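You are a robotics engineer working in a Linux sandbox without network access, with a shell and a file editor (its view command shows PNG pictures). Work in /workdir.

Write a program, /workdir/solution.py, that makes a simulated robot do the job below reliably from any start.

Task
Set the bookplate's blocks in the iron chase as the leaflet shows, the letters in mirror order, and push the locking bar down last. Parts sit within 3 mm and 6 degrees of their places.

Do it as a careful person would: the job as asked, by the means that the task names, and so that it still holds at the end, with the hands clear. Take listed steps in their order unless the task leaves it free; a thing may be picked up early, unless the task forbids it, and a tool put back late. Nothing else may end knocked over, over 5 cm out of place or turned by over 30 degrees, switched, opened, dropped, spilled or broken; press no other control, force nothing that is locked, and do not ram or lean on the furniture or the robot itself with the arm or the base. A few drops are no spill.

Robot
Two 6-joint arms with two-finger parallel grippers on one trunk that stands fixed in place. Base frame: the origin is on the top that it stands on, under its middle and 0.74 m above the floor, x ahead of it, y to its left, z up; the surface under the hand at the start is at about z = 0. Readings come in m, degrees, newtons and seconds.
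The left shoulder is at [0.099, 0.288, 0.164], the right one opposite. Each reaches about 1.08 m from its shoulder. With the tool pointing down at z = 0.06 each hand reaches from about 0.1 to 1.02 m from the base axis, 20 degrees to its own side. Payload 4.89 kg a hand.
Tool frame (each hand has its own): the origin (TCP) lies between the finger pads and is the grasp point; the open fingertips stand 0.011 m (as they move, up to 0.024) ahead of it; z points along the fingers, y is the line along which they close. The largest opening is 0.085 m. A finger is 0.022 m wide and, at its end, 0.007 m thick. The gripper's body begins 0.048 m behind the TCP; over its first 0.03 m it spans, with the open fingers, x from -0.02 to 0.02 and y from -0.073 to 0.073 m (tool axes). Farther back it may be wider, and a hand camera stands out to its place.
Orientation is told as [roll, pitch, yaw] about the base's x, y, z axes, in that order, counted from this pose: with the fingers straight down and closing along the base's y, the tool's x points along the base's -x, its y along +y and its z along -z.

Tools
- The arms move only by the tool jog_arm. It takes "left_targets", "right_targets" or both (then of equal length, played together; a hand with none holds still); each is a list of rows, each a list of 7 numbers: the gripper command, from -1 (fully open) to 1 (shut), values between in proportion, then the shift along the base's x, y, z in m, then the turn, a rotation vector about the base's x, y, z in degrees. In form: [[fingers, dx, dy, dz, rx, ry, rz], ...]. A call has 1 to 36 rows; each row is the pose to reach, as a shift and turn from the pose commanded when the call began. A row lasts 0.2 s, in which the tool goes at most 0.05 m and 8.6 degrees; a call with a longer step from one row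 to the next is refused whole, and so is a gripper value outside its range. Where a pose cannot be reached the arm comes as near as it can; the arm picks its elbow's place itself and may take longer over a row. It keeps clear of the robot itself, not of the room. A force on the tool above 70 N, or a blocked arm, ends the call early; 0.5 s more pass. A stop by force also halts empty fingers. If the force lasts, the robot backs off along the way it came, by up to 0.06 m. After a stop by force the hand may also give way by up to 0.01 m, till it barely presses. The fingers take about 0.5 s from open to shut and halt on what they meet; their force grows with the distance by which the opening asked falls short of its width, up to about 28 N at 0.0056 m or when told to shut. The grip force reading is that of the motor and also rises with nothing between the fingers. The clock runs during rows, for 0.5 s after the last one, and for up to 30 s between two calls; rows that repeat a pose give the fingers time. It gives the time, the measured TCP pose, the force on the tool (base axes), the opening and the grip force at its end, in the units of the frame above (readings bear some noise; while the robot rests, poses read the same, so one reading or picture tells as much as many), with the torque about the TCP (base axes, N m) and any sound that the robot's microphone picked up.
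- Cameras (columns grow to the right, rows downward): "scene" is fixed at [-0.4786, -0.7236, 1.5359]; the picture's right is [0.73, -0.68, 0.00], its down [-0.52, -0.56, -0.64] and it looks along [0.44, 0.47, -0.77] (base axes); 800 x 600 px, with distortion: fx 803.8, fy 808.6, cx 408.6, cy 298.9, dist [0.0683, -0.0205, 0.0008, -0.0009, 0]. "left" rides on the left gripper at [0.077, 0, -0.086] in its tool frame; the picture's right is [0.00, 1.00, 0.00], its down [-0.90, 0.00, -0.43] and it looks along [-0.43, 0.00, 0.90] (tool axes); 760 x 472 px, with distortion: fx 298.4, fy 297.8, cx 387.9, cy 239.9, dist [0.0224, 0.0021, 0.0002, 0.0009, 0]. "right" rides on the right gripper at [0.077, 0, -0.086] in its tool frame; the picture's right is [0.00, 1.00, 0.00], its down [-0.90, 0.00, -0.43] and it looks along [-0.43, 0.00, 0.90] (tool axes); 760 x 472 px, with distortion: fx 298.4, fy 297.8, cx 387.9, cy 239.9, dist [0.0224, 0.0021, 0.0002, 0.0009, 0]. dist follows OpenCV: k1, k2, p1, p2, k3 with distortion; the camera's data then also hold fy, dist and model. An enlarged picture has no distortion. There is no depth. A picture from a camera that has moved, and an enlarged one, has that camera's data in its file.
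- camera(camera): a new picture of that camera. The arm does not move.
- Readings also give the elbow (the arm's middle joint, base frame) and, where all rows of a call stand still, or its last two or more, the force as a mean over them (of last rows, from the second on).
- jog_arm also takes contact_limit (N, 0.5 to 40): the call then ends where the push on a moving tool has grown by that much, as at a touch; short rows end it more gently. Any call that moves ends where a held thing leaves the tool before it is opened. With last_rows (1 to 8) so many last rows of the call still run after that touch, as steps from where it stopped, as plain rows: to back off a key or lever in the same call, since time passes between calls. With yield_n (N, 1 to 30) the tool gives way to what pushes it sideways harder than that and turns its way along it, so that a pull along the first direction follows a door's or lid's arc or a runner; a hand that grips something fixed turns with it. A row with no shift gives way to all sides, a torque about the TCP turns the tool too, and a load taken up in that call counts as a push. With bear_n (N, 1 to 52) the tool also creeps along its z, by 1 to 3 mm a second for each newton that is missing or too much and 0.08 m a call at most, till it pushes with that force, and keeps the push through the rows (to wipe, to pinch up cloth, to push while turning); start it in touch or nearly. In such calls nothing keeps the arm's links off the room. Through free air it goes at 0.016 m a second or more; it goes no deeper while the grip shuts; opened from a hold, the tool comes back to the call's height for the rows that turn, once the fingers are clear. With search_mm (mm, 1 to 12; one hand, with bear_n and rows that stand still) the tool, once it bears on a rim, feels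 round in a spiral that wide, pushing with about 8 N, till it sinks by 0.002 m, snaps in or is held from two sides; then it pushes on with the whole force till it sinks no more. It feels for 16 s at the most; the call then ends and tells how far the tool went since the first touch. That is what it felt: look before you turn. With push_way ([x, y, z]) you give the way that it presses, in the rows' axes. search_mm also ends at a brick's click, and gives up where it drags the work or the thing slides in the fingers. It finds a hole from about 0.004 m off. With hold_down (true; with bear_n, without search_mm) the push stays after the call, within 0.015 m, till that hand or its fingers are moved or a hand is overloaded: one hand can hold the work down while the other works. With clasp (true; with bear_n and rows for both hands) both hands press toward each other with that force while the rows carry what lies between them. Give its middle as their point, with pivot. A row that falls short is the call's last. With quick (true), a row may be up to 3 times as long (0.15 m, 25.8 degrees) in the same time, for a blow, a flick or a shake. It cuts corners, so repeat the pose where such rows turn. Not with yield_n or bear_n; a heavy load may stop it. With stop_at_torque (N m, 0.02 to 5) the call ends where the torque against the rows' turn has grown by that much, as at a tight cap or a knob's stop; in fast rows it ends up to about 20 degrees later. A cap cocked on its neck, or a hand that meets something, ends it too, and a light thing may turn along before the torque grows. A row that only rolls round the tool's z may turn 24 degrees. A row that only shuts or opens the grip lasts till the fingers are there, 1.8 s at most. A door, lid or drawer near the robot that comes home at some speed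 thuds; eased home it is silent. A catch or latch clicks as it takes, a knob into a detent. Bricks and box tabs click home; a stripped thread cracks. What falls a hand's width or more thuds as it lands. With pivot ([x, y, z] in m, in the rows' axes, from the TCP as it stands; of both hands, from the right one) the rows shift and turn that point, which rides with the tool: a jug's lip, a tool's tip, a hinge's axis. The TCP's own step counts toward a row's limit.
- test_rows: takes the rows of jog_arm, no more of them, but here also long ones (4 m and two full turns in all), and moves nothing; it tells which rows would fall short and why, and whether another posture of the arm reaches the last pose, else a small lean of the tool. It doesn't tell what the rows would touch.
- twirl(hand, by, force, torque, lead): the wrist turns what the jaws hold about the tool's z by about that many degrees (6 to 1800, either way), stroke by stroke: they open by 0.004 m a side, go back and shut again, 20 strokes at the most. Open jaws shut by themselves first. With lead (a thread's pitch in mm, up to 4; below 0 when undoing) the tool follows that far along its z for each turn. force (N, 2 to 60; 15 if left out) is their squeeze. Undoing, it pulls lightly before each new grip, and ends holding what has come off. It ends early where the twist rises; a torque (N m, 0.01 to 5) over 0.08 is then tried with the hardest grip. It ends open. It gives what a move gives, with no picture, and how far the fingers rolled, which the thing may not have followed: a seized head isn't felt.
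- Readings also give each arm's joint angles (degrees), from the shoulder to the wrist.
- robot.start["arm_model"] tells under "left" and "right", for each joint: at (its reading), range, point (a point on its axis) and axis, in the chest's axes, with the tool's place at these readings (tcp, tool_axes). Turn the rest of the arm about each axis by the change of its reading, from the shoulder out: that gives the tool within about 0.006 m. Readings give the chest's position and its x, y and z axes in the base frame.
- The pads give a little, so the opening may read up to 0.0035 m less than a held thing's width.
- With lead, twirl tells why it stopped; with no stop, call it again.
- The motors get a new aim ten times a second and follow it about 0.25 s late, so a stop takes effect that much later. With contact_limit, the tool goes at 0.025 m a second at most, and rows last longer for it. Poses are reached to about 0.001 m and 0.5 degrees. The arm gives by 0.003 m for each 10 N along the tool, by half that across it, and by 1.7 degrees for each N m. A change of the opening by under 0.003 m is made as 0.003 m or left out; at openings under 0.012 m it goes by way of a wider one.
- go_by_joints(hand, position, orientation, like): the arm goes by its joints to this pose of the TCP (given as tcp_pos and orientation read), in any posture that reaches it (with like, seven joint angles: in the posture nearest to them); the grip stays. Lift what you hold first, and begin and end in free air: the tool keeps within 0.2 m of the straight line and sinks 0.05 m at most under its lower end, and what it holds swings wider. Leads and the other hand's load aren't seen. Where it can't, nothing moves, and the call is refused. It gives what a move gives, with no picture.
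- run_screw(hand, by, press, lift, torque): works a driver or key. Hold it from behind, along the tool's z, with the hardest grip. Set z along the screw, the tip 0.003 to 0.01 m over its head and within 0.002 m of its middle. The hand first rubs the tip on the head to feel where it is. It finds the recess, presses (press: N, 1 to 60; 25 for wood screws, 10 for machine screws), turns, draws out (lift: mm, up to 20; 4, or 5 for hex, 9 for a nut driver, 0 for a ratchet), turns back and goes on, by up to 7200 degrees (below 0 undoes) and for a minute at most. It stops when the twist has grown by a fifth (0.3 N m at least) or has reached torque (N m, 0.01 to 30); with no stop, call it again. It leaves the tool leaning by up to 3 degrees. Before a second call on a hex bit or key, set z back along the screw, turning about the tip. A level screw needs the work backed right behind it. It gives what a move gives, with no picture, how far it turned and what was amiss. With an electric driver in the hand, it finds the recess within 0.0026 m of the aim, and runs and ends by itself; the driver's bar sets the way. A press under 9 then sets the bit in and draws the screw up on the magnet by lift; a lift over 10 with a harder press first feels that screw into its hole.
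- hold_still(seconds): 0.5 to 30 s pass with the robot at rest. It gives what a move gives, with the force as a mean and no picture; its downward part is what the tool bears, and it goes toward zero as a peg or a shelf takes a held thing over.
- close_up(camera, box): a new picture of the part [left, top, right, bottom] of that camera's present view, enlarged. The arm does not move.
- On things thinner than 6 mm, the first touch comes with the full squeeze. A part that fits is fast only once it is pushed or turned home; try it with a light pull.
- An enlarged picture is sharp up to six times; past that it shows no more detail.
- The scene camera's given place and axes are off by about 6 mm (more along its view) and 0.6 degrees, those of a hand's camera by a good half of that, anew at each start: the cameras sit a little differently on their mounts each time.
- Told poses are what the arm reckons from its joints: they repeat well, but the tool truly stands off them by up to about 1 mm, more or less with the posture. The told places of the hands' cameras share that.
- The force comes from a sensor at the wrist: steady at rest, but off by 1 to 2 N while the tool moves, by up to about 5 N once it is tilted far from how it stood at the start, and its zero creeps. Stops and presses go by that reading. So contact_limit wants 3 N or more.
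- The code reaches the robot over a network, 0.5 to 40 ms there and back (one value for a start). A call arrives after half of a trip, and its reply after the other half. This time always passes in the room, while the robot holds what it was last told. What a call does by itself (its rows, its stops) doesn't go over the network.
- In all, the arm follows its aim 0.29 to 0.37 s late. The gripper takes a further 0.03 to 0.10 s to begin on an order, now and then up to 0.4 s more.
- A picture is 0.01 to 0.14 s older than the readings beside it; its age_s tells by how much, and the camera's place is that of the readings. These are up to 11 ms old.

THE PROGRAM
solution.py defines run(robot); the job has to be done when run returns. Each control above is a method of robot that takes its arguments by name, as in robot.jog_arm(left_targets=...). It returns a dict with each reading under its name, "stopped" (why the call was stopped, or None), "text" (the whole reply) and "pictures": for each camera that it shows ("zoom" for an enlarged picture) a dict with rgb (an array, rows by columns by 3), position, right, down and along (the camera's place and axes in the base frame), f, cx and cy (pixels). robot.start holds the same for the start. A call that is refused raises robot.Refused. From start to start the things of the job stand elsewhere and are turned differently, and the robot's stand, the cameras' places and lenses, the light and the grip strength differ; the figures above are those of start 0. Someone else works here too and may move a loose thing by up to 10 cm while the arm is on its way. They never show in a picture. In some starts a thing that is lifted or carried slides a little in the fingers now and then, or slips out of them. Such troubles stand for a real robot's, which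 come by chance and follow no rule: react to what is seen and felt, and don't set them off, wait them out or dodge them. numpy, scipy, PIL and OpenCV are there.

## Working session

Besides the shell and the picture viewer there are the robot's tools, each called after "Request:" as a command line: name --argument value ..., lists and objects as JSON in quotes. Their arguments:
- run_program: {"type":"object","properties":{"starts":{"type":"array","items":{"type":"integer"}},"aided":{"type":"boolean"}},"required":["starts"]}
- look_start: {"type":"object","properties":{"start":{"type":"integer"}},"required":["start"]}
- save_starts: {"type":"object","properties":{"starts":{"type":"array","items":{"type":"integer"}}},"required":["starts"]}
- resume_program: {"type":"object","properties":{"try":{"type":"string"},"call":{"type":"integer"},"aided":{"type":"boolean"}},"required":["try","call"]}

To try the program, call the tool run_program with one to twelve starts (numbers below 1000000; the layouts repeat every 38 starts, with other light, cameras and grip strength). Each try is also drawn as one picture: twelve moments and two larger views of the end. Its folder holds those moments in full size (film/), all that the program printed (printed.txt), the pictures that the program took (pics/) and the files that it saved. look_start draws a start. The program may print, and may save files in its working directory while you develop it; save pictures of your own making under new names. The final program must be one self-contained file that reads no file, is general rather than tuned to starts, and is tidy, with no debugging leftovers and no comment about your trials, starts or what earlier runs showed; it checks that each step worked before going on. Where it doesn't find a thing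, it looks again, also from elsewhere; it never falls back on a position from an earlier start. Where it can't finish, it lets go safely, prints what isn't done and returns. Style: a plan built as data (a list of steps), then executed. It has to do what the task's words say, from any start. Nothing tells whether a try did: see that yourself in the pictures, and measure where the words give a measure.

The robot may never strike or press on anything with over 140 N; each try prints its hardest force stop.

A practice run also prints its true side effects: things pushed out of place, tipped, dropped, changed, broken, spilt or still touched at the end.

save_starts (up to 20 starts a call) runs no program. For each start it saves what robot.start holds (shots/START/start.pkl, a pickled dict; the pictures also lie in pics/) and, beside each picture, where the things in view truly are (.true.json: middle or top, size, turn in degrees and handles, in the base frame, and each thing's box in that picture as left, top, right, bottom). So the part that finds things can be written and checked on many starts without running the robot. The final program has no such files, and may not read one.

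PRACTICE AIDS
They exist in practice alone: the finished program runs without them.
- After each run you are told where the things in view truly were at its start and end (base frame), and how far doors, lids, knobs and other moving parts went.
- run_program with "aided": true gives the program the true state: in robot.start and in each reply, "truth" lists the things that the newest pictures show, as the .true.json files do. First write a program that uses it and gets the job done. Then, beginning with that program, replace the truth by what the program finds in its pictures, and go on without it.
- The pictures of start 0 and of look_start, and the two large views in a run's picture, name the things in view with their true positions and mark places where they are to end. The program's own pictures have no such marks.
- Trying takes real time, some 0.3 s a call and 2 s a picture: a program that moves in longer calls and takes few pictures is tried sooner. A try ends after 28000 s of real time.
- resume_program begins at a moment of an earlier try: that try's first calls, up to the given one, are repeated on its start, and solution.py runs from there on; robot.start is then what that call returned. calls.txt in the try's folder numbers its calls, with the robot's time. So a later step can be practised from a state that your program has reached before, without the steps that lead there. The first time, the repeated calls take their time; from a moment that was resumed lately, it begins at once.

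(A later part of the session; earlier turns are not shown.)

```bash
cd /workdir && ls && wc -l src/*.py
```

```text
build.sh
dev.py
ed.py
fmtp.py
kin0.py
lg
lib0.py
mont.py
pics
rec.py
runs
shots
solution.py
src
start0
survey.py
survey2.py
t_blob.py
t_cal.py
t_ch2.py
t_chart.py
t_chase.py
t_col.py
t_colour.py
t_fit.py
t_glyph.py
t_id.py
t_ins.py
t_mock.py
t_outl.py
t_proof.py
t_proof2.py
t_raw.py
t_rec.py
t_rec2.py
t_regrip.py
t_show.py
t_spots.py
t_v.py
tmp
truthdb.py
   175 src/a_base.py
   266 src/b_arm.py
   133 src/d_fit.py
   192 src/e_shapes.py
   237 src/f_find.py
   250 src/g_room.py
   367 src/h_bench.py
    40 src/i_plan.py
   101 src/j_grips.py
   238 src/k_handle.py
   363 src/l_job.py
    56 src/x_collect.py
    58 src/x_debug.py
    27 src/x_drop.py
     4 src/x_prep.py
    45 src/x_probe.py
     9 src/x_resume.py
    21 src/x_util.py
  2582 total
```

```bash
cd /workdir && cat src/l_job.py
```

```text
# ----------------------------------------------------------------------------------------------
# The job
# ----------------------------------------------------------------------------------------------

class Compositor(Handler):
    """Carries out the plan. Offsets from a block's place are in mm, along the chase's axes."""

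    # -- bringing a block to the chase ----------------------------------------------------------

    def fetch(self, part, step):
        """Picks a part up in the way that its setting needs. Returns whether that was possible."""
        block, solids = part.block, self.solids(but=part)
        if block is not step.block or not part.upright or not part.flat and block.colour == BROWN:
            return False
        poses = [part.pose @ Pose(R=turn(Z, half)) for half in ((0, 180) if block.two_way else (0,))]
        for arm in self.arms_for(part.pose.p)[::-1 if self.upsets % 3 == 2 else 1]:
            ways = []
            for grip in setting_grips(block):
                there = self.chase @ step.place @ grip.tool
                q_there = self.approach(arm, there.shifted(Z * 20 * MM), grip.width, [self.leaflet])[1]
                if q_there is None or abs(q_there[5]) > math.radians(168):
                    continue
                for pose in poses:
                    opening, q = self.approach(arm, pose @ grip.tool, grip.width, solids)
                    if opening:
                        cost = abs(q_there[5] - q[5]) - opening / MM / 5 + 2 * self.whim()
                        ways.append((cost, grip, pose, opening))
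            for _, grip, pose, opening in sorted(ways, key=lambda way: way[0]):
                legs = self.way_down(arm, pose @ grip.tool, opening)
                if legs:
                    part.pose = pose
                    self.pick(arm, part, grip, legs)
                    return True
        return False

    def tool_for(self, step, u=0.0, v=0.0, up=0.0, dip=0.0):
        """The tool pose with the held block off its place, its right end lower than its left by dip."""
        off = Pose(np.array([u, v, up]) * MM, turn(Y, math.degrees(dip * MM / 2 / step.block.half[0])))
        return self.chase @ step.place @ off @ self.hold.seat.inv()

    def offset(self, step):
        return (self.chase @ step.place).inv()(self.hold.pose.p) / MM

    def carry_over(self, step):
        """Brings the held block near its place, where no other wood shows behind it."""
        hold = self.hold
        wood = [solid for part in self.parts for solid in solids_of(part)] + self.boards + [Chase.label(self.chase)]
        outline = hold.seat(block_balls(hold.block, Pose())[:, :3] * (1 + 3 * MM / hold.block.half))
        outline = outline[outline[:, 0] > -25 * MM]

        def clutter(tool):
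            eye = tool(CAMERA.p)
            rays = tool(outline) - eye
            behind = np.array([eye + rays * (z - eye[2]) / rays[:, 2:] for z in (0.004, 0.012, 0.018, 0.025)])
            return np.mean(np.min([solid.distance(behind) for solid in wood], axis=(0, 1)) < 2 * MM)

        offsets = [(-5, -4)] if hold.block.rims else itertools.product(range(-65, 26, 15), range(-64, 0, 10))
        tools = [(300 * clutter(self.tool_for(step, u, v, 34)) + math.hypot(u, v), self.tool_for(step, u, v, 34))
                 for u, v in offsets]
        for _, tool in sorted(tools, key=lambda option: option[0])[:12]:
            legs = self.way_to(hold.arm, tool, hold.load, beyond=[self.tool_for(step)])
            if legs:
                return self.follow(hold.arm, legs)
        raise Trouble("there is no clear way to the chase")

    def check_chase(self):
        """Looks past the held block at the chase. One view tells its turn well, but not its place."""
        held = np.c_[self.hold.arm.pose(self.hold.load[:, :3]), np.full(len(self.hold.load), 8 * MM)]
        pose, fit = self.measure_chase([self.snap(self.hold.arm, self.chase.p, 0.5, held)])
        if fit > 0.55:
            moved = np.linalg.norm(pose.p - self.chase.p) > 5 * MM
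            self.chase = Pose(pose.p if moved else self.chase.p, pose.R)
        elif fit < 0.25 and self.upsets < 2:
            raise Trouble("the chase is no longer where it was")

    def check_hold(self):
        """Measures how the block sits across the fingers; how deep it sits is felt later."""
        hold, block = self.hold, self.hold.block
        far_end = carried(hold.arm.pose, np.array([[-75, 0, -5, 50]]) * MM)
        view = self.snap(hold.arm, hold.pose.p, 2.6 * block.radius, far_end)
        closing = np.abs(hold.seat.R[1]) > 0.7
        leeway = np.r_[np.where(closing, 0.5, 4) * MM,
                       np.where(closing, 10, [0.02, 0.02, 3 if block.name == "bar" else 0.7])]
        pose = fit_pose(block, hold.pose, [view], np.array([3, 2.5, 2]) * MM, leeway)[0]
        seen = fitted(block, pose, [view], leeway=leeway)
        off = hold.pose.inv() @ seen.pose
        debug('in hand', block.name, off.p / MM, np.degrees(rotvec(off.R)), '%.2f/%.2f' % (seen.fit, seen.likeness))
        if seen.fit > 0.4:
            hold.seat = hold.seat @ Pose(off.p * [1, 1, 0], turn(Z, off.yaw))
        elif seen.likeness < 0.2 and self.upsets < 2:
            raise Trouble(f"the {block.name} block has slid in the fingers")

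    # -- setting it -----------------------------------------------------------------------------

    def bump(self, step, way, back, beyond=6):
        """Moves the held block along one of the chase's axes until it touches, and a little back."""
        arm, along = self.hold.arm, self.chase.R @ way
        for _ in range(2):
            touched = arm.feel(arm.pose.shifted(along * (beyond - self.offset(step) @ way) * MM))
            debug('  bump', way, touched, self.offset(step), arm.force)
            if not touched:
                arm.move(arm.pose.shifted(-along * (beyond + 2) * MM), 3 * MM)
                raise Trouble(f"the {step.block.name} block met nothing at its place")
            if self.offset(step) @ way > -2.5:
                break
        if back:
            arm.move(arm.pose.shifted(-along * back * MM))

    def lower(self, step, up, pace=2 * MM):
        """Lowers the held block to a height over the chase's floor."""
        arm = self.hold.arm
        if arm.feel(arm.pose.shifted(Z * (up - self.offset(step)[2]) * MM), pace):
            debug('  blocked', self.offset(step), arm.force)
            if self.offset(step)[2] > up + 6.5:
                raise Trouble(f"something is in the way of the {step.block.name} block")
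            arm.move(arm.pose.shifted(Z * 1.5 * MM))

    def bring_down(self, step, u, v, up):
        self.hold.arm.move(self.tool_for(step, u, v, 32))
        self.lower(step, up)

    def slide_in(self, step):
        """Sets a block against its right neighbour and the row before it."""
        if step.way == "drop":
            self.bring_down(step, -5, -4, 15)
            self.bump(step, X, back=0.6)
            self.lower(step, 3, 1 * MM)
        else:
            self.bring_down(step, -6, -4, 3)
            self.bump(step, X, back=0.15)
        self.bump(step, Y, back=0.15)
        self.bump(step, -Z, back=0)
        self.let_go(8 * MM)

    def dip_in(self, step, high, limit):
        """Brings a full-length part in from a height: right end first and up to the wall, then level."""
        def seesaw(ends, limit):
            u, v, _ = self.offset(step)
            return self.hold.arm.play([self.tool_for(step, u, v, (left + right) / 2, left - right)
                                       for left, right in ends], contact_limit=limit)

        if seesaw(np.linspace((high, high), (high, 5.5), 12), 4):
            debug('  dip blocked', self.offset(step))
            raise Trouble(f"something is in the way of the {step.block.name} block")
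        self.bump(step, X, back=0.4)
        blocked = seesaw(np.linspace((high, 5.5), (5.5, 5.5), 14), limit)
        debug('  levelled', blocked, self.offset(step), 'tilt %.1f' % self.hold.pose.tilt, self.hold.arm.force)

    def lay_strip(self, step):
        """Lays the strip in with room for the fingers, then pushes it up to the ornaments."""
        arm = self.hold.arm
        self.bring_down(step, -7, -15, 19)
        self.dip_in(step, 19, limit=4)
        self.lower(step, 3, 1 * MM)
        self.bump(step, -Z, back=0)
        if self.offset(step)[2] > 3.5:
            raise Trouble("the strip doesn't reach the floor")
        self.let_go(8 * MM)
        self.push_strip(arm, step)

    def push_strip(self, arm, step):
        """Pushes the strip to the head with both fingers, wide apart."""
        arm.fingers, ahead = -0.8, self.chase.R[:, 1]
        tips = step.place.p - Y * (step.block.half[1] + PAD_HALF_WIDTH) - Z * 3.5 * MM
        for closing in (X, -X):
            tool = self.chase @ Grip.at(tips, closing, -Z, 0.9 * FULL_OPENING).tool
            behind = tool.shifted(-ahead * 22 * MM)
            legs = self.way_to(arm, behind.shifted(Z * 32 * MM), beyond=[behind, tool])
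            if legs:
                self.follow(arm, legs)
                if arm.feel(behind, 2 * MM):
                    raise Trouble("the fingers can't get behind the strip")
                arm.feel(tool.shifted(-ahead * 3 * MM), 1.5 * MM)
                touched = arm.feel(tool.shifted(ahead * 4 * MM))
                debug('  pushed', touched, (self.chase.R.T @ (arm.pose.p - tool.p)) / MM, arm.force)
                arm.move(arm.pose.shifted(-ahead * 3 * MM))
                arm.rise(HOVER)
                return
        raise Trouble("the strip is out of reach")

    def fit_bar(self, step):
        """Brings the bar in along the letters, as far as it goes without force."""
        arm = self.hold.arm
        self.bring_down(step, -4, -4, 15)
        touched = arm.feel(self.tool_for(step, -4, 1.2, 15), limit=4)
        debug('  beside', touched, self.offset(step), arm.force)
        self.dip_in(step, 15, limit=6)
        touched = arm.feel(self.tool_for(step, *self.offset(step)[:2], 4), limit=6)
        debug('  down', touched, self.offset(step), arm.force)
        if self.offset(step)[2] > 9:
            raise Trouble("the bar doesn't enter its channel")
        self.let_go(16 * MM)

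    def insert(self, step):
        self.carry_over(step)
        self.check_chase()
        self.check_hold()
        {"slide": self.slide_in, "drop": self.slide_in, "lay": self.lay_strip, "fit": self.fit_bar}[step.way](step)

    def press_bar(self, step):
        """Pushes the bar down by its knob. Returns how far the bar still stands proud."""
        knob = (self.chase @ step.place)(Z * step.block.top)
        for arm in sorted(self.arms, key=lambda arm: arm in self.parked):
            for yaw in heading(-arm.pose.R[:, 0]) + np.array([0, 90, -90, 180]):
                tool = Pose(knob + Z * tip_lead(0), turn(Z, yaw) @ TOOL_DOWN)
                self.use(arm).fingers = 1.0
                legs = self.way_to(arm, tool.shifted(Z * 25 * MM), beyond=[tool])
                if legs:
                    self.follow(arm, legs)
                    arm.open_to(0)
                    if not arm.feel(tool.shifted(-Z * 3 * MM), 1 * MM, limit=4):
                        raise Trouble("the bar's knob isn't under the fingers")
                    debug('  knob at', (arm.pose.p - tool.p) / MM)
                    if arm.pose.p[2] - tool.p[2] > 10 * MM:
                        arm.rise(HOVER)
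                        return 10
                    return (arm.press(50).p[2] - tool.p[2]) / MM
        raise Trouble("the bar's knob is out of reach")

    # -- checking -------------------------------------------------------------------------------

    def reading(self, step, views):
        """The step's block as it shows about its place, or None; and whether it sits there."""
        place = self.chase @ step.place
        part = read_face(step.block, place, views, 8)
        (u, v, up), spin = place.inv()(part.pose.p) / MM, wrap(part.pose.yaw - place.yaw)
        sits = part.likeness > 0.33 and abs(u) < 3.5 and -2.5 < v < 4.5 and up < 1 and abs(spin) < 5
        if sits and step.block.rims and step not in self.done:
            rivals = [read_face(block, place @ Pose(R=turn(Z, half)), views, 4).likeness
                      for block in map(BLOCKS.get, FAMILIES[family_of(step.block)]) if block.rims for half in (0, 180)]
            if max(rivals) > part.likeness + 0.08:
                debug('  rival', step.block.name, part.likeness, np.array(rivals) * 100)
                return None, False
        if sits != (step in self.done):
            debug('  proof', sits, step.block.name, np.array([u, v, up, spin]), 'like %.2f' % part.likeness)
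        part.pose = part.pose.shifted(-place.R[:, 1] * max(0, v) * MM)  # the row before stops it there
        part.score, part.flat = 1.0, True
        return (part if part.likeness > 0.4 else None), sits

    def buried(self, step):
        """Whether a loose part lies on top of a step's block."""
        top = Solid(self.chase @ step.place.shifted(Z * 0.03), step.block.half * [1, 1, 0] + Z * 0.02)
        return any(part.pose.p[2] > 21 * MM and top.distance(block_balls(part.block, part.pose)[:, :3]).min() < 3 * MM
                   for part in self.loose)

    def proofread(self, expected):
        """Notes which steps are done: those up to the first block that is out of place."""
        arm = min(self.arms, key=lambda arm: arm in self.parked)
        steps = [step for step in PLAN if step.way != "press"]
        arm.fingers, views = -1.0, []
        readings = {step: (None, True) for step in self.done if self.buried(step)}
        for azimuth in (0, 90):
            views = self.view_pair(arm, self.chase.p + Z * 0.02, 0.22, self.chase.yaw + azimuth, 14, views)
            pose, fit = self.measure_chase(views) if views else (None, 0)
            if fit < 0.5:
                raise Trouble("the chase is no longer where it was")
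            self.chase = pose
            for count, step in enumerate(steps):
                if count >= expected and not all(sits for _, sits in readings.values()):
                    break
                if not readings.get(step, (None, False))[1]:
                    readings[step] = self.reading(step, views[-2:])
            done = list(itertools.takewhile(lambda step: readings.get(step, (None, False))[1], steps))
            if len(done) >= min(expected, len(steps)):
                break
        self.done = done
        read = {step: part for step, (part, sits) in readings.items() if part or step in done}
        self.loose = [other for other in self.loose if all(
            np.linalg.norm(other.pose.p - (self.chase @ step.place).p) > 10 * MM for step in read)]
        self.loose += [part for step, part in read.items() if step not in done]
        if len(done) < min(expected, len(steps)):
            print(f"The {steps[len(done)].block.name} block is not in its place.")

    def take_bearings(self):
        """Empties the hands and finds out how everything stands."""
        self.clear_hands()
        views = self.survey()
        for arm in sorted(self.arms, key=lambda arm: arm in self.parked):
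            if not arm.calibrated:
                self.calibrate(arm)
        self.take_stock(views)
        count = len(self.done)
        self.proofread(count)
        if len(self.done) != count:
            self.take_stock(views)

    # -- the steps in their order ---------------------------------------------------------------

    def advance(self, step):
        """Does a step, or one move that brings it nearer."""
        if step.way == "press":
            proud = self.press_bar(step)
            debug('  proud', proud)
            self.proofread(len(self.done))
            if self.done == PLAN[:-1] and proud < 2:
                self.done.append(step)
            elif self.done == PLAN[:-1] and proud > 6:
                self.loose.append(Part(step.block, self.chase @ self.done.pop().place.shifted(Z * proud * MM), 1.0))
            return
        part = self.find(step.block)
        strays = [other for other in self.loose if other is not part and self.in_chase(other.corners).any()]
        if strays:
            self.make_handy(min(strays, key=lambda other: (
                other.snags, other.pose.p[2] < 21 * MM, self.chase.inv()(other.pose.p)[0])))
            self.proofread(len(self.done))
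        elif step.way == "lay" and part.flat and np.all(np.abs(
                (self.chase @ step.place).inv()(part.corners)) < step.block.half + np.array([4, 19, 3]) * MM):
            arm = self.use(self.arms_for(part.pose.p)[self.upsets % 2])
            self.loose.remove(part)
            self.push_strip(arm, step)
            self.proofread(len(self.done) + 1)
        elif self.fetch(part, step):
            self.insert(step)
            self.proofread(len(self.done) + 1)
        else:
            self.make_handy(part)

    def carry_out(self):
        """Works until all steps are done, or until one has used up its attempts."""
        for arm in self.arms:
            arm.rise(max(0.01, 0.34 - arm.pose.p[2]))
            arm.move(arm.pose.shifted(X * min(0.0, 0.55 - arm.pose.p[0])))
        attempts, upsets, unsure = collections.Counter(), collections.Counter(), True
        while self.done != PLAN:
            step = PLAN[len(self.done)]
            attempts[step] += 1
            self.upsets = upsets[step]
            if attempts[step] > 14:
                raise Trouble(f"the attempts to {step} are used up")
            try:
                if unsure:
                    self.take_bearings()
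                else:
                    self.advance(step)
                unsure = False
            except Trouble as trouble:
                print(f"Trying again: {trouble}")
                upsets[step] += 1
                unsure = True

    def withdraw(self):
        """Lets go of what is held, and takes the hands away."""
        try:
            self.clear_hands()
        except Trouble:
            if self.hold:
                self.hold.arm.feel(self.hold.arm.pose.shifted(-Z * self.hold.pose.p[2]), 2 * MM)
                self.let_go(8 * MM)
        for arm in self.arms:
            self.park(arm)


def run(robot):
    compositor = Compositor(robot)
    for task in (compositor.carry_out, compositor.withdraw):
        try:
            task()
        except Trouble as trouble:
            print(f"Stopped: {trouble}")
    todo = PLAN[len(compositor.done):]
    print("Not done: " + ", ".join(map(str, todo)) if todo else "All blocks are set and the bar is locked.")
```

```bash
cd /workdir && cat src/h_bench.py
```

```text
# ----------------------------------------------------------------------------------------------
# The bench: what is known about it, moving over it, and looking at it
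# ----------------------------------------------------------------------------------------------

NO_BALLS = np.zeros((0, 4))
MAST = np.array([[0, 0, z, 0.05] for z in np.arange(0.03, 0.9, 0.06)])
COLLAR_RADIUS, COLLAR_HEIGHTS = 101 * MM, (36 * MM, 98 * MM)  # keeps things off each arm's base
FAMILIES = [["strip", "bar"], ["fern", "flower"], ["E", "X", "space", "L", "I", "B", "R", "S"]]
FAMILY_COUNTS = [2, 3, 9]
LEVELS = np.array([4, 16, 28]) * MM  # a part may lie on the ground, on the chase's rim or on a block
# Wide views as (target, eye), told for the left arm; the later ones are for looking again.
SURVEYS = [[((0.39, 0.25, 0), (0.33, 0.25, 0.42)), ((0.22, 0.22, 0), (0.30, 0.20, 0.40))],
           [((0.36, 0.14, 0), (0.28, 0.08, 0.40)), ((0.18, 0.32, 0), (0.38, 0.40, 0.40))],
           [((0.34, 0.36, 0), (0.38, 0.44, 0.44)), ((0.16, 0.16, 0), (0.26, 0.04, 0.42))]]


def family_of(block):
    return next(k for k, names in enumerate(FAMILIES) if block.name in names)


def block_balls(block, pose):
    """Points all over a block, as balls."""
    axes = [np.linspace(-half, half, 2 + int(half / (8 * MM))) for half in block.half]
    points = pose(np.stack(np.meshgrid(*axes), -1).reshape(-1, 3))
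    return np.c_[points, np.zeros(len(points))]


class Bench:
    """The two arms and the things round them."""

    def __init__(self, robot):
        self.arms = [Arm(robot, "left"), Arm(robot, "right")]
        self.parked = set()
        self.chase = None
        self.boards, self.cloths = [], []
        self.leaflet = Solid.spanning(Pose(), (0.44, 0.8), (-0.36, 0.36), (0, 0.28))  # until it is seen
        self.loose = []  # the parts that lie about
        self.done = []   # the steps that are done
        self.surveys = 0

    @property
    def parts(self):
        return self.loose + [Part(step.block, self.chase @ step.place)
                             for step in self.done if step.way != "press"]

    def in_chase(self, points):
        return Chase.solids(self.chase)[0].covers(points)

    def other(self, arm):
        return self.arms[arm is self.arms[0]]

    def arms_for(self, point):
        """Both arms, the nearer one first."""
        return sorted(self.arms, key=lambda arm: np.linalg.norm(arm.chain.base - point))

    # -- room to move ---------------------------------------------------------------------------

    def solids(self, but=None):
        parts = [solid for part in self.parts if part is not but for solid in solids_of(part)]
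        chase = Chase.solids(self.chase) if self.chase else []
        return [WINDOW, self.leaflet] + self.cloths + self.boards + chase + parts

    @staticmethod
    def room(balls, solids):
        """The least distance of the balls from the table and from the solids."""
        return min([np.min(balls[:, 2] - balls[:, 3])]
                   + [np.min(solid.distance(balls[:, :3]) - balls[:, 3]) for solid in solids])

    def robot_balls(self, arm, q):
        """What stands near the table of the robot itself, with one arm at q and the other parked."""
        other = self.other(arm)
        return np.r_[MAST, arm.chain.balls(q)[0], other.chain.balls(self.parking(other))[0]]

    def elbow_room(self, arm, balls, q):
        """The least distance of the balls from the robot itself."""
        robot = self.robot_balls(arm, q)
        return np.min(cdist(balls[:, :3], robot[:, :3]) - balls[:, 3:] - robot[:, 3])

    def collar_room(self, points):
        """The least distance of the points from the collars and the space under them."""
        apart = cdist(points[:, :2], [arm.chain.base[:2] for arm in self.arms]).min(axis=1)
        return np.maximum(apart - COLLAR_RADIUS, points[:, 2] - COLLAR_HEIGHTS[1]).min(initial=1)

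    def free(self, arm, poses, angles, gap, solids, margin, load=NO_BALLS):
        """Whether the hand, its load and the arm are clear of everything at all the poses."""
        hand = np.r_[gripper_balls(gap), CAMERA_BALLS, load]
        balls = [carried(pose, hand) for pose in poses]
        if self.room(np.concatenate(balls), solids) < margin:
            return False
        if self.room(np.concatenate([arm.chain.balls(q)[1] for q in angles]), solids) < 5 * MM:
            return False
        if self.collar_room(np.concatenate([pose(load[:, :3]) for pose in poses])) < 2 * MM:
            return False
        return all(self.elbow_room(arm, hand, q) > 3 * MM for hand, q in zip(balls, angles))

    def route(self, arm, goal, load):
        """The lowest clear way, in three legs: up, across and down. None if there is none."""
        start, q_goal, solids = arm.pose, arm.chain.solve(goal), self.solids() + [WORK_AREA]
        if q_goal is None:
            return None
        gap = FULL_OPENING * (1 - arm.fingers) / 2 if not len(load) else arm.gap
        lowest = min(start.p[2], goal.p[2])
        for level in [lowest] + [z for z in (0.06, 0.075, 0.09, 0.11, 0.15, 0.2, 0.27, 0.35) if z > lowest]:
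            up, down = (pose.shifted(Z * max(0, level - pose.p[2])) for pose in (start, goal))
            q_up, q_down = arm.chain.solve(up, arm.q), arm.chain.solve(down, q_goal)
            if q_up is None or q_down is None:
                continue
            poses, angles = arm.sweep(up, q_up, down, q_down)
            dense = [a.between(b, s) for a, b in zip([up] + poses, poses) for s in (0.33, 0.67, 1)]
            if (self.free(arm, poses, angles, gap, solids, 9 * MM, load) and self.room(np.concatenate(
                    [carried(pose, np.r_[gripper_balls(gap), load]) for pose in dense]), solids) > 8 * MM):
                return [arm.line(start, up)[:None if up.p[2] > start.p[2] else 0], poses,
                        arm.line(down, goal)[:None if down.p[2] > goal.p[2] else 0]]
        return None

    def way_to(self, arm, goal, load=NO_BALLS, beyond=()):
        """A route from where the arm stands that the robot can follow, and on to further poses."""
        legs = self.route(arm, goal, load)
        return legs if legs and arm.can_follow(sum(legs, []) + list(beyond)) else None

    @staticmethod
    def follow(arm, legs):
        if not legs:
            raise Trouble("there is no clear way")
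        for leg in legs:
            arm.play(leg)

    @staticmethod
    def resting(arm):
        return Pose([0.42, arm.sign * 0.45, 0.34], TOOL_DOWN)

    @functools.lru_cache
    def parking(self, arm):
        """Joint angles with the arm swung round to the back of its base."""
        q = arm.chain.solve(Pose(arm.chain.base + [0.46, 0, 0.5], TOOL_DOWN))
        q[0] = math.radians(155) * arm.sign * arm.chain.axes[0][2]
        return q

    def swing(self, arm, q):
        self.follow(arm, [arm.sweep(arm.pose, arm.q, arm.chain.forward(q)[0], q)[0]])

    def rest(self, arm):
        legs = self.way_to(arm, self.resting(arm))
        if legs:
            self.follow(arm, legs)
        else:
            arm.rise(max(0.0, 0.25 - arm.pose.p[2]))
            arm.unwind(self.resting(arm))

    def park(self, arm):
        if arm not in self.parked:
            self.rest(arm)
            self.swing(arm, self.parking(arm))
            self.parked.add(arm)

    def use(self, arm):
        """Gives one arm the table to itself."""
        self.park(self.other(arm))
        if arm in self.parked:
            self.parked.remove(arm)
            self.swing(arm, arm.chain.solve(self.resting(arm)))
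        return arm

    # -- taking pictures ------------------------------------------------------------------------

    def snap(self, arm, target, span, screens=NO_BALLS):
        return arm.picture(target, span, np.r_[self.robot_balls(arm, arm.q), screens])

    def view_from(self, arm, target, span, options):
        """A picture from the first (eye, yaw) that is in reach and has a clear sight, or None."""
        around = target + np.array([compass(a) for a in range(0, 360, 60)]) * span / 6
        solids, asked = self.solids(), 0
        for eye, yaw in options:
            pose = arm.looking(target, eye, yaw)
            wrist = pose([0, 0, -0.24]) - arm.chain.base
            q = arm.chain.solve(pose) if np.linalg.norm(wrist[:2]) > 0.26 and pose.p[0] > 0.03 else None
            if (q is None or screened(eye, around, self.robot_balls(arm, q)).any()
                    or not self.free(arm, [pose], [q], FULL_OPENING, solids, 25 * MM)):
                continue
            legs = self.way_to(arm, pose)
            if legs:
                self.follow(arm, legs)
                return self.snap(arm, target, span)
            asked += 1
            if asked > 6:
                break
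        return None

    def view_along(self, arm, target, span, azimuth, slant, views=()):
        """A picture from about one direction, and from a new one as against the views so far."""
        def direction(azimuth, slant):
            return compass(azimuth) * math.sin(math.radians(slant)) + Z * math.cos(math.radians(slant))

        distance = np.clip(1.2 * span + 0.1, 0.23, 0.33)
        now, options = heading(-arm.pose.R[:, 0]), []
        for a in range(0, 360, 20):
            for s in (slant, slant + 10, slant + 20, slant - 10):
                way = direction(azimuth + a, s)
                if all(angle_between(way, view.pose.p - target) > 22 for view in views):
                    options += [(angle_between(way, direction(azimuth, slant)) + abs(spin) / 30,
                                 target + way * distance, now + spin) for spin in (0, 70, -70, 140, -140)]
        options.sort(key=lambda option: option[0])
        return self.view_from(arm, target, span, [option[1:] for option in options])

    def view_pair(self, arm, target, span, azimuth, slant, views=()):
        """The views so far, and two more from opposite sides."""
        views = list(views)
        near = abs(wrap(heading(arm.pose.p - target) - azimuth)) < 90
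        for side in (0, 180) if near else (180, 0):
            views += filter(None, [self.view_along(arm, target, span, azimuth + side, slant, views)])
        return views

    def wide_views(self, arm):
        self.use(arm)
        arm.fingers, views, mirror = -1.0, [], np.array([1, arm.sign, 1])
        for target, eye in SURVEYS[self.surveys % len(SURVEYS)]:
            pose = arm.looking(target * mirror, eye * mirror, 0)
            legs = self.way_to(arm, pose)
            if not legs:
                self.rest(arm)
                legs = self.way_to(arm, pose)
            if legs:
                self.follow(arm, legs)
                views.append(self.snap(arm, target * mirror, 0.4))
        return views

    # -- finding things -------------------------------------------------------------------------

    def survey(self):
        """Charts the table: the boards, the leaflet, the duster and the chase. Returns the views."""
        views = []
        for arm in sorted(self.arms, key=lambda arm: arm in self.parked):
            views += self.wide_views(arm)
        self.surveys += 1
        if not views:
            raise Trouble("the table can't be looked at")
        chart = Chart(views)
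        score, leaflet = chart.leaflet()
        self.leaflet = leaflet if score > 0.5 else self.leaflet
        boards = [chart.board(half, (chart.CELLS[..., 1] * side > 0.08) & (chart.CELLS[..., 0] < 0.45))
                  for side, half in BOARDS.items()]
        boards = [board for score, board in boards if score > 0.4]
        self.boards = max(self.boards, boards, key=len)
        self.cloths = chart.cloths()
        score, chase = chart.chase(self.boards)
        debug('survey', 'chase %.2f' % score, chase.p / MM, round(chase.yaw), len(boards), 'boards', len(self.cloths), 'cloths')
        if score < 0.45:
            raise Trouble("the chase is not to be seen")
        if any(arm.calibrated for arm in self.arms) and chase.degrees_to(self.chase) > 120:
            chase = chase @ HALF_TURN  # a block on the rim looks like the label
        if not self.chase or np.linalg.norm(chase.p - self.chase.p) > 6 * MM or chase.degrees_to(self.chase) > 4:
            self.chase = chase
        return views

    def calibrate(self, arm):
        """Measures the camera's mount on the chase, seen with the wrist turned four ways."""
        self.use(arm)
        views, out = [], heading(self.chase.p - arm.chain.base)
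        for spin, height, back in ((-135, 0.30, 0), (-45, 0.22, 0.08), (45, 0.30, 0.12), (135, 0.22, 0)):
            options = [(self.chase.p + Z * (height + up) - compass(out + spin + more) * back, out + spin + more)
                       for up in (0, 0.05) for more in (0, -20, 20)]
            views += filter(None, [self.view_from(arm, self.chase.p, 0.25, options)])
        if len(views) < 3:
            raise Trouble("the chase can't be seen from enough sides")
        pose = calibrate(arm, self.chase, views)
        fits, opposite = ([fit_pose(Chase, way, [view], [1 * MM], (1e-5,) * 6)[1] for view in views]
                          for way in (pose, pose @ HALF_TURN))
        if np.mean(opposite) > np.mean(fits):
            pose, fits = calibrate(arm, pose @ HALF_TURN, views), opposite
        debug('calibrated', arm.side, pose.p / MM, round(pose.yaw, 1), np.array(fits) * 100)
        if np.mean(fits) < 0.55 or min(fits) < 0.2:
            arm.mount_error = Pose()
            raise Trouble("the chase is no longer where it was")
        self.chase, arm.calibrated = pose, True

    def measure_chase(self, views):
        """The chase's pose as the views show it near its last place, and how well it fits."""
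        pose, fit = fit_pose(Chase, self.chase, views, np.array([4, 4, 2.5, 1.5, 1, 0.7]) * MM, FLAT)
        debug('chase', (self.chase.inv() @ pose).p / MM, round(wrap(pose.yaw - self.chase.yaw), 2), 'fit %.2f' % fit)
        return Pose([*pose.p[:2], 0], turn(Z, pose.yaw)), fit

    def grounds(self, point):
        """The heights at which a part can lie flat about a point."""
        tops = [part.pose.p[2] + part.block.top for part in self.parts
                if part.upright and solids_of(part)[0].covers(point)]
        if self.in_chase(point):
            return [Chase.FLOOR, Chase.RIM] + tops
        near = [board for board in self.boards if board.distance(point * [1, 1, 0]) < 25 * MM]
        return [BOARD_HEIGHT] * bool(near) + [0.0] + tops

    def readings(self, views, spot, family, play, levels):
        """The ways to read what lies near a spot, the best first; none sticks in a known part."""
        blocks, known = [BLOCKS[name] for name in FAMILIES[family]], self.parts
        found = [part for level in levels
                 for part in recognise(views, spot, blocks, play, known, self.grounds(spot), level)
                 if all(solids_of(other)[0].distance(part.pose.p) > 3 * MM for other in known)]
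        return sorted(found, key=lambda part: -part.score)

    def identify(self, views, spot, radius, families, levels):
        """The readings of the first family that fits, on the lowest level where that is clear."""
        found = []
        for tried, family in itertools.product((levels[:1], levels[1:]), sorted(families)):
            if not found or family == family_of(found[0].block) and not found[0].certain:
                play = np.clip(abs(radius - BLOCKS[FAMILIES[family][0]].radius) + 8 * MM, 12 * MM, 28 * MM)
                more = self.readings(views, spot, family, play, tried)
                if more and more[0].likeness > 0.3:
                    found = sorted(found + more, key=lambda part: -part.score)
        return found

    def inspect(self, spot, radius, families, levels=LEVELS):
        """Looks closely at a spot, and notes the part of one of the families that lies there."""
        arm = self.use(self.arms_for(spot)[0])
        arm.fingers = -1.0
        spot = np.array([*spot[:2], levels[0] + 12 * MM])
        span = max(0.1, 2 * radius + 0.04)
        views = self.view_pair(arm, spot, span, heading(spot - arm.chain.base) + 35 + 55 * self.surveys, 17)
        found = self.identify(views, spot, radius, families, levels) if views else []
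        if found:
            best = found[0]
            if (not best.upright or best.likeness < 0.5 or np.linalg.norm((best.pose.p - spot)[:2]) > 15 * MM
                    or any(part.score > 0.97 * best.score and not part.same_reading(best) for part in found)):
                across = best.pose.R[:, 2] if 40 < best.pose.tilt < 140 else np.cross(Z, views[0].pose.p - spot)
                views = self.view_pair(arm, best.pose.p, span, heading(across), 18 if best.upright else 35, views)
                level = max(levels[0], best.pose.p[2] - 14 * MM)
                found = self.readings(views, best.pose.p, family_of(best.block), 8 * MM, [level])
        if found:
            best, *others = found
            debug('seen', best.block.name, best.pose.p / MM, 'yaw %.1f tilt %.1f flat %d like %.2f fit %.2f score %.0f' % (best.pose.yaw, best.pose.tilt, best.flat, best.likeness, best.fit, best.score), [(o.block.name, round(o.pose.tilt), round(o.score)) for o in others if not o.same_reading(best)][:1], len(views))
        if found and found[0].likeness > 0.3 and found[0].fit > 0.2:
            self.loose.append(found[0])
        else:
            debug('nothing at', spot / MM)

    def lacking(self):
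        """The families of which not all parts are known."""
        counts = np.bincount([family_of(part.block) for part in self.parts], minlength=3)
        return [k for k in range(3) if counts[k] < FAMILY_COUNTS[k]]

    def take_stock(self, views):
        """Drops the parts that the wide views no longer show, and inspects all unexplained wood."""
        def shown(part):
            patches = [Patch(view, part.pose.p, 1.1 * part.block.radius, 1 * MM) for view in views
                       if view.sees(part.corners).all()]
            return not patches or max(patch.likeness(part.block, part.pose) for patch in patches) > 0.2

        self.loose = [part for part in self.loose if shown(part)]
        chart, tried = Chart(views), []
        while self.lacking():
            explained = [self.leaflet, Chase.label(self.chase)] + self.cloths + [
                solid for part in self.parts for solid in solids_of(part)]
            samples = [BLOCKS[FAMILIES[family][0]] for family in self.lacking()]
            spots = [spot for spot in chart.spots(explained, self.boards, samples)
                     if all(np.linalg.norm(spot[0] - other) > 8 * MM for other in tried)]
            if not spots:
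                break
            at_hand = [spot for spot in spots
                       if self.arms_for(spot[0])[0] not in self.parked and spot[2] > 300 * MM ** 2]
            spot, radius, _ = (at_hand or spots)[0]
            tried.append(spot)
            self.inspect(spot, radius, self.lacking())
        tried = []
        for part in self.parts[::-1]:  # what is still lacking may have fallen onto another part
            if self.lacking() and all(np.linalg.norm(part.pose.p - other) > 30 * MM for other in tried):
                tried.append(part.pose.p)
                self.inspect(part.pose.p, 45 * MM, self.lacking(), LEVELS[:0:-1])
```

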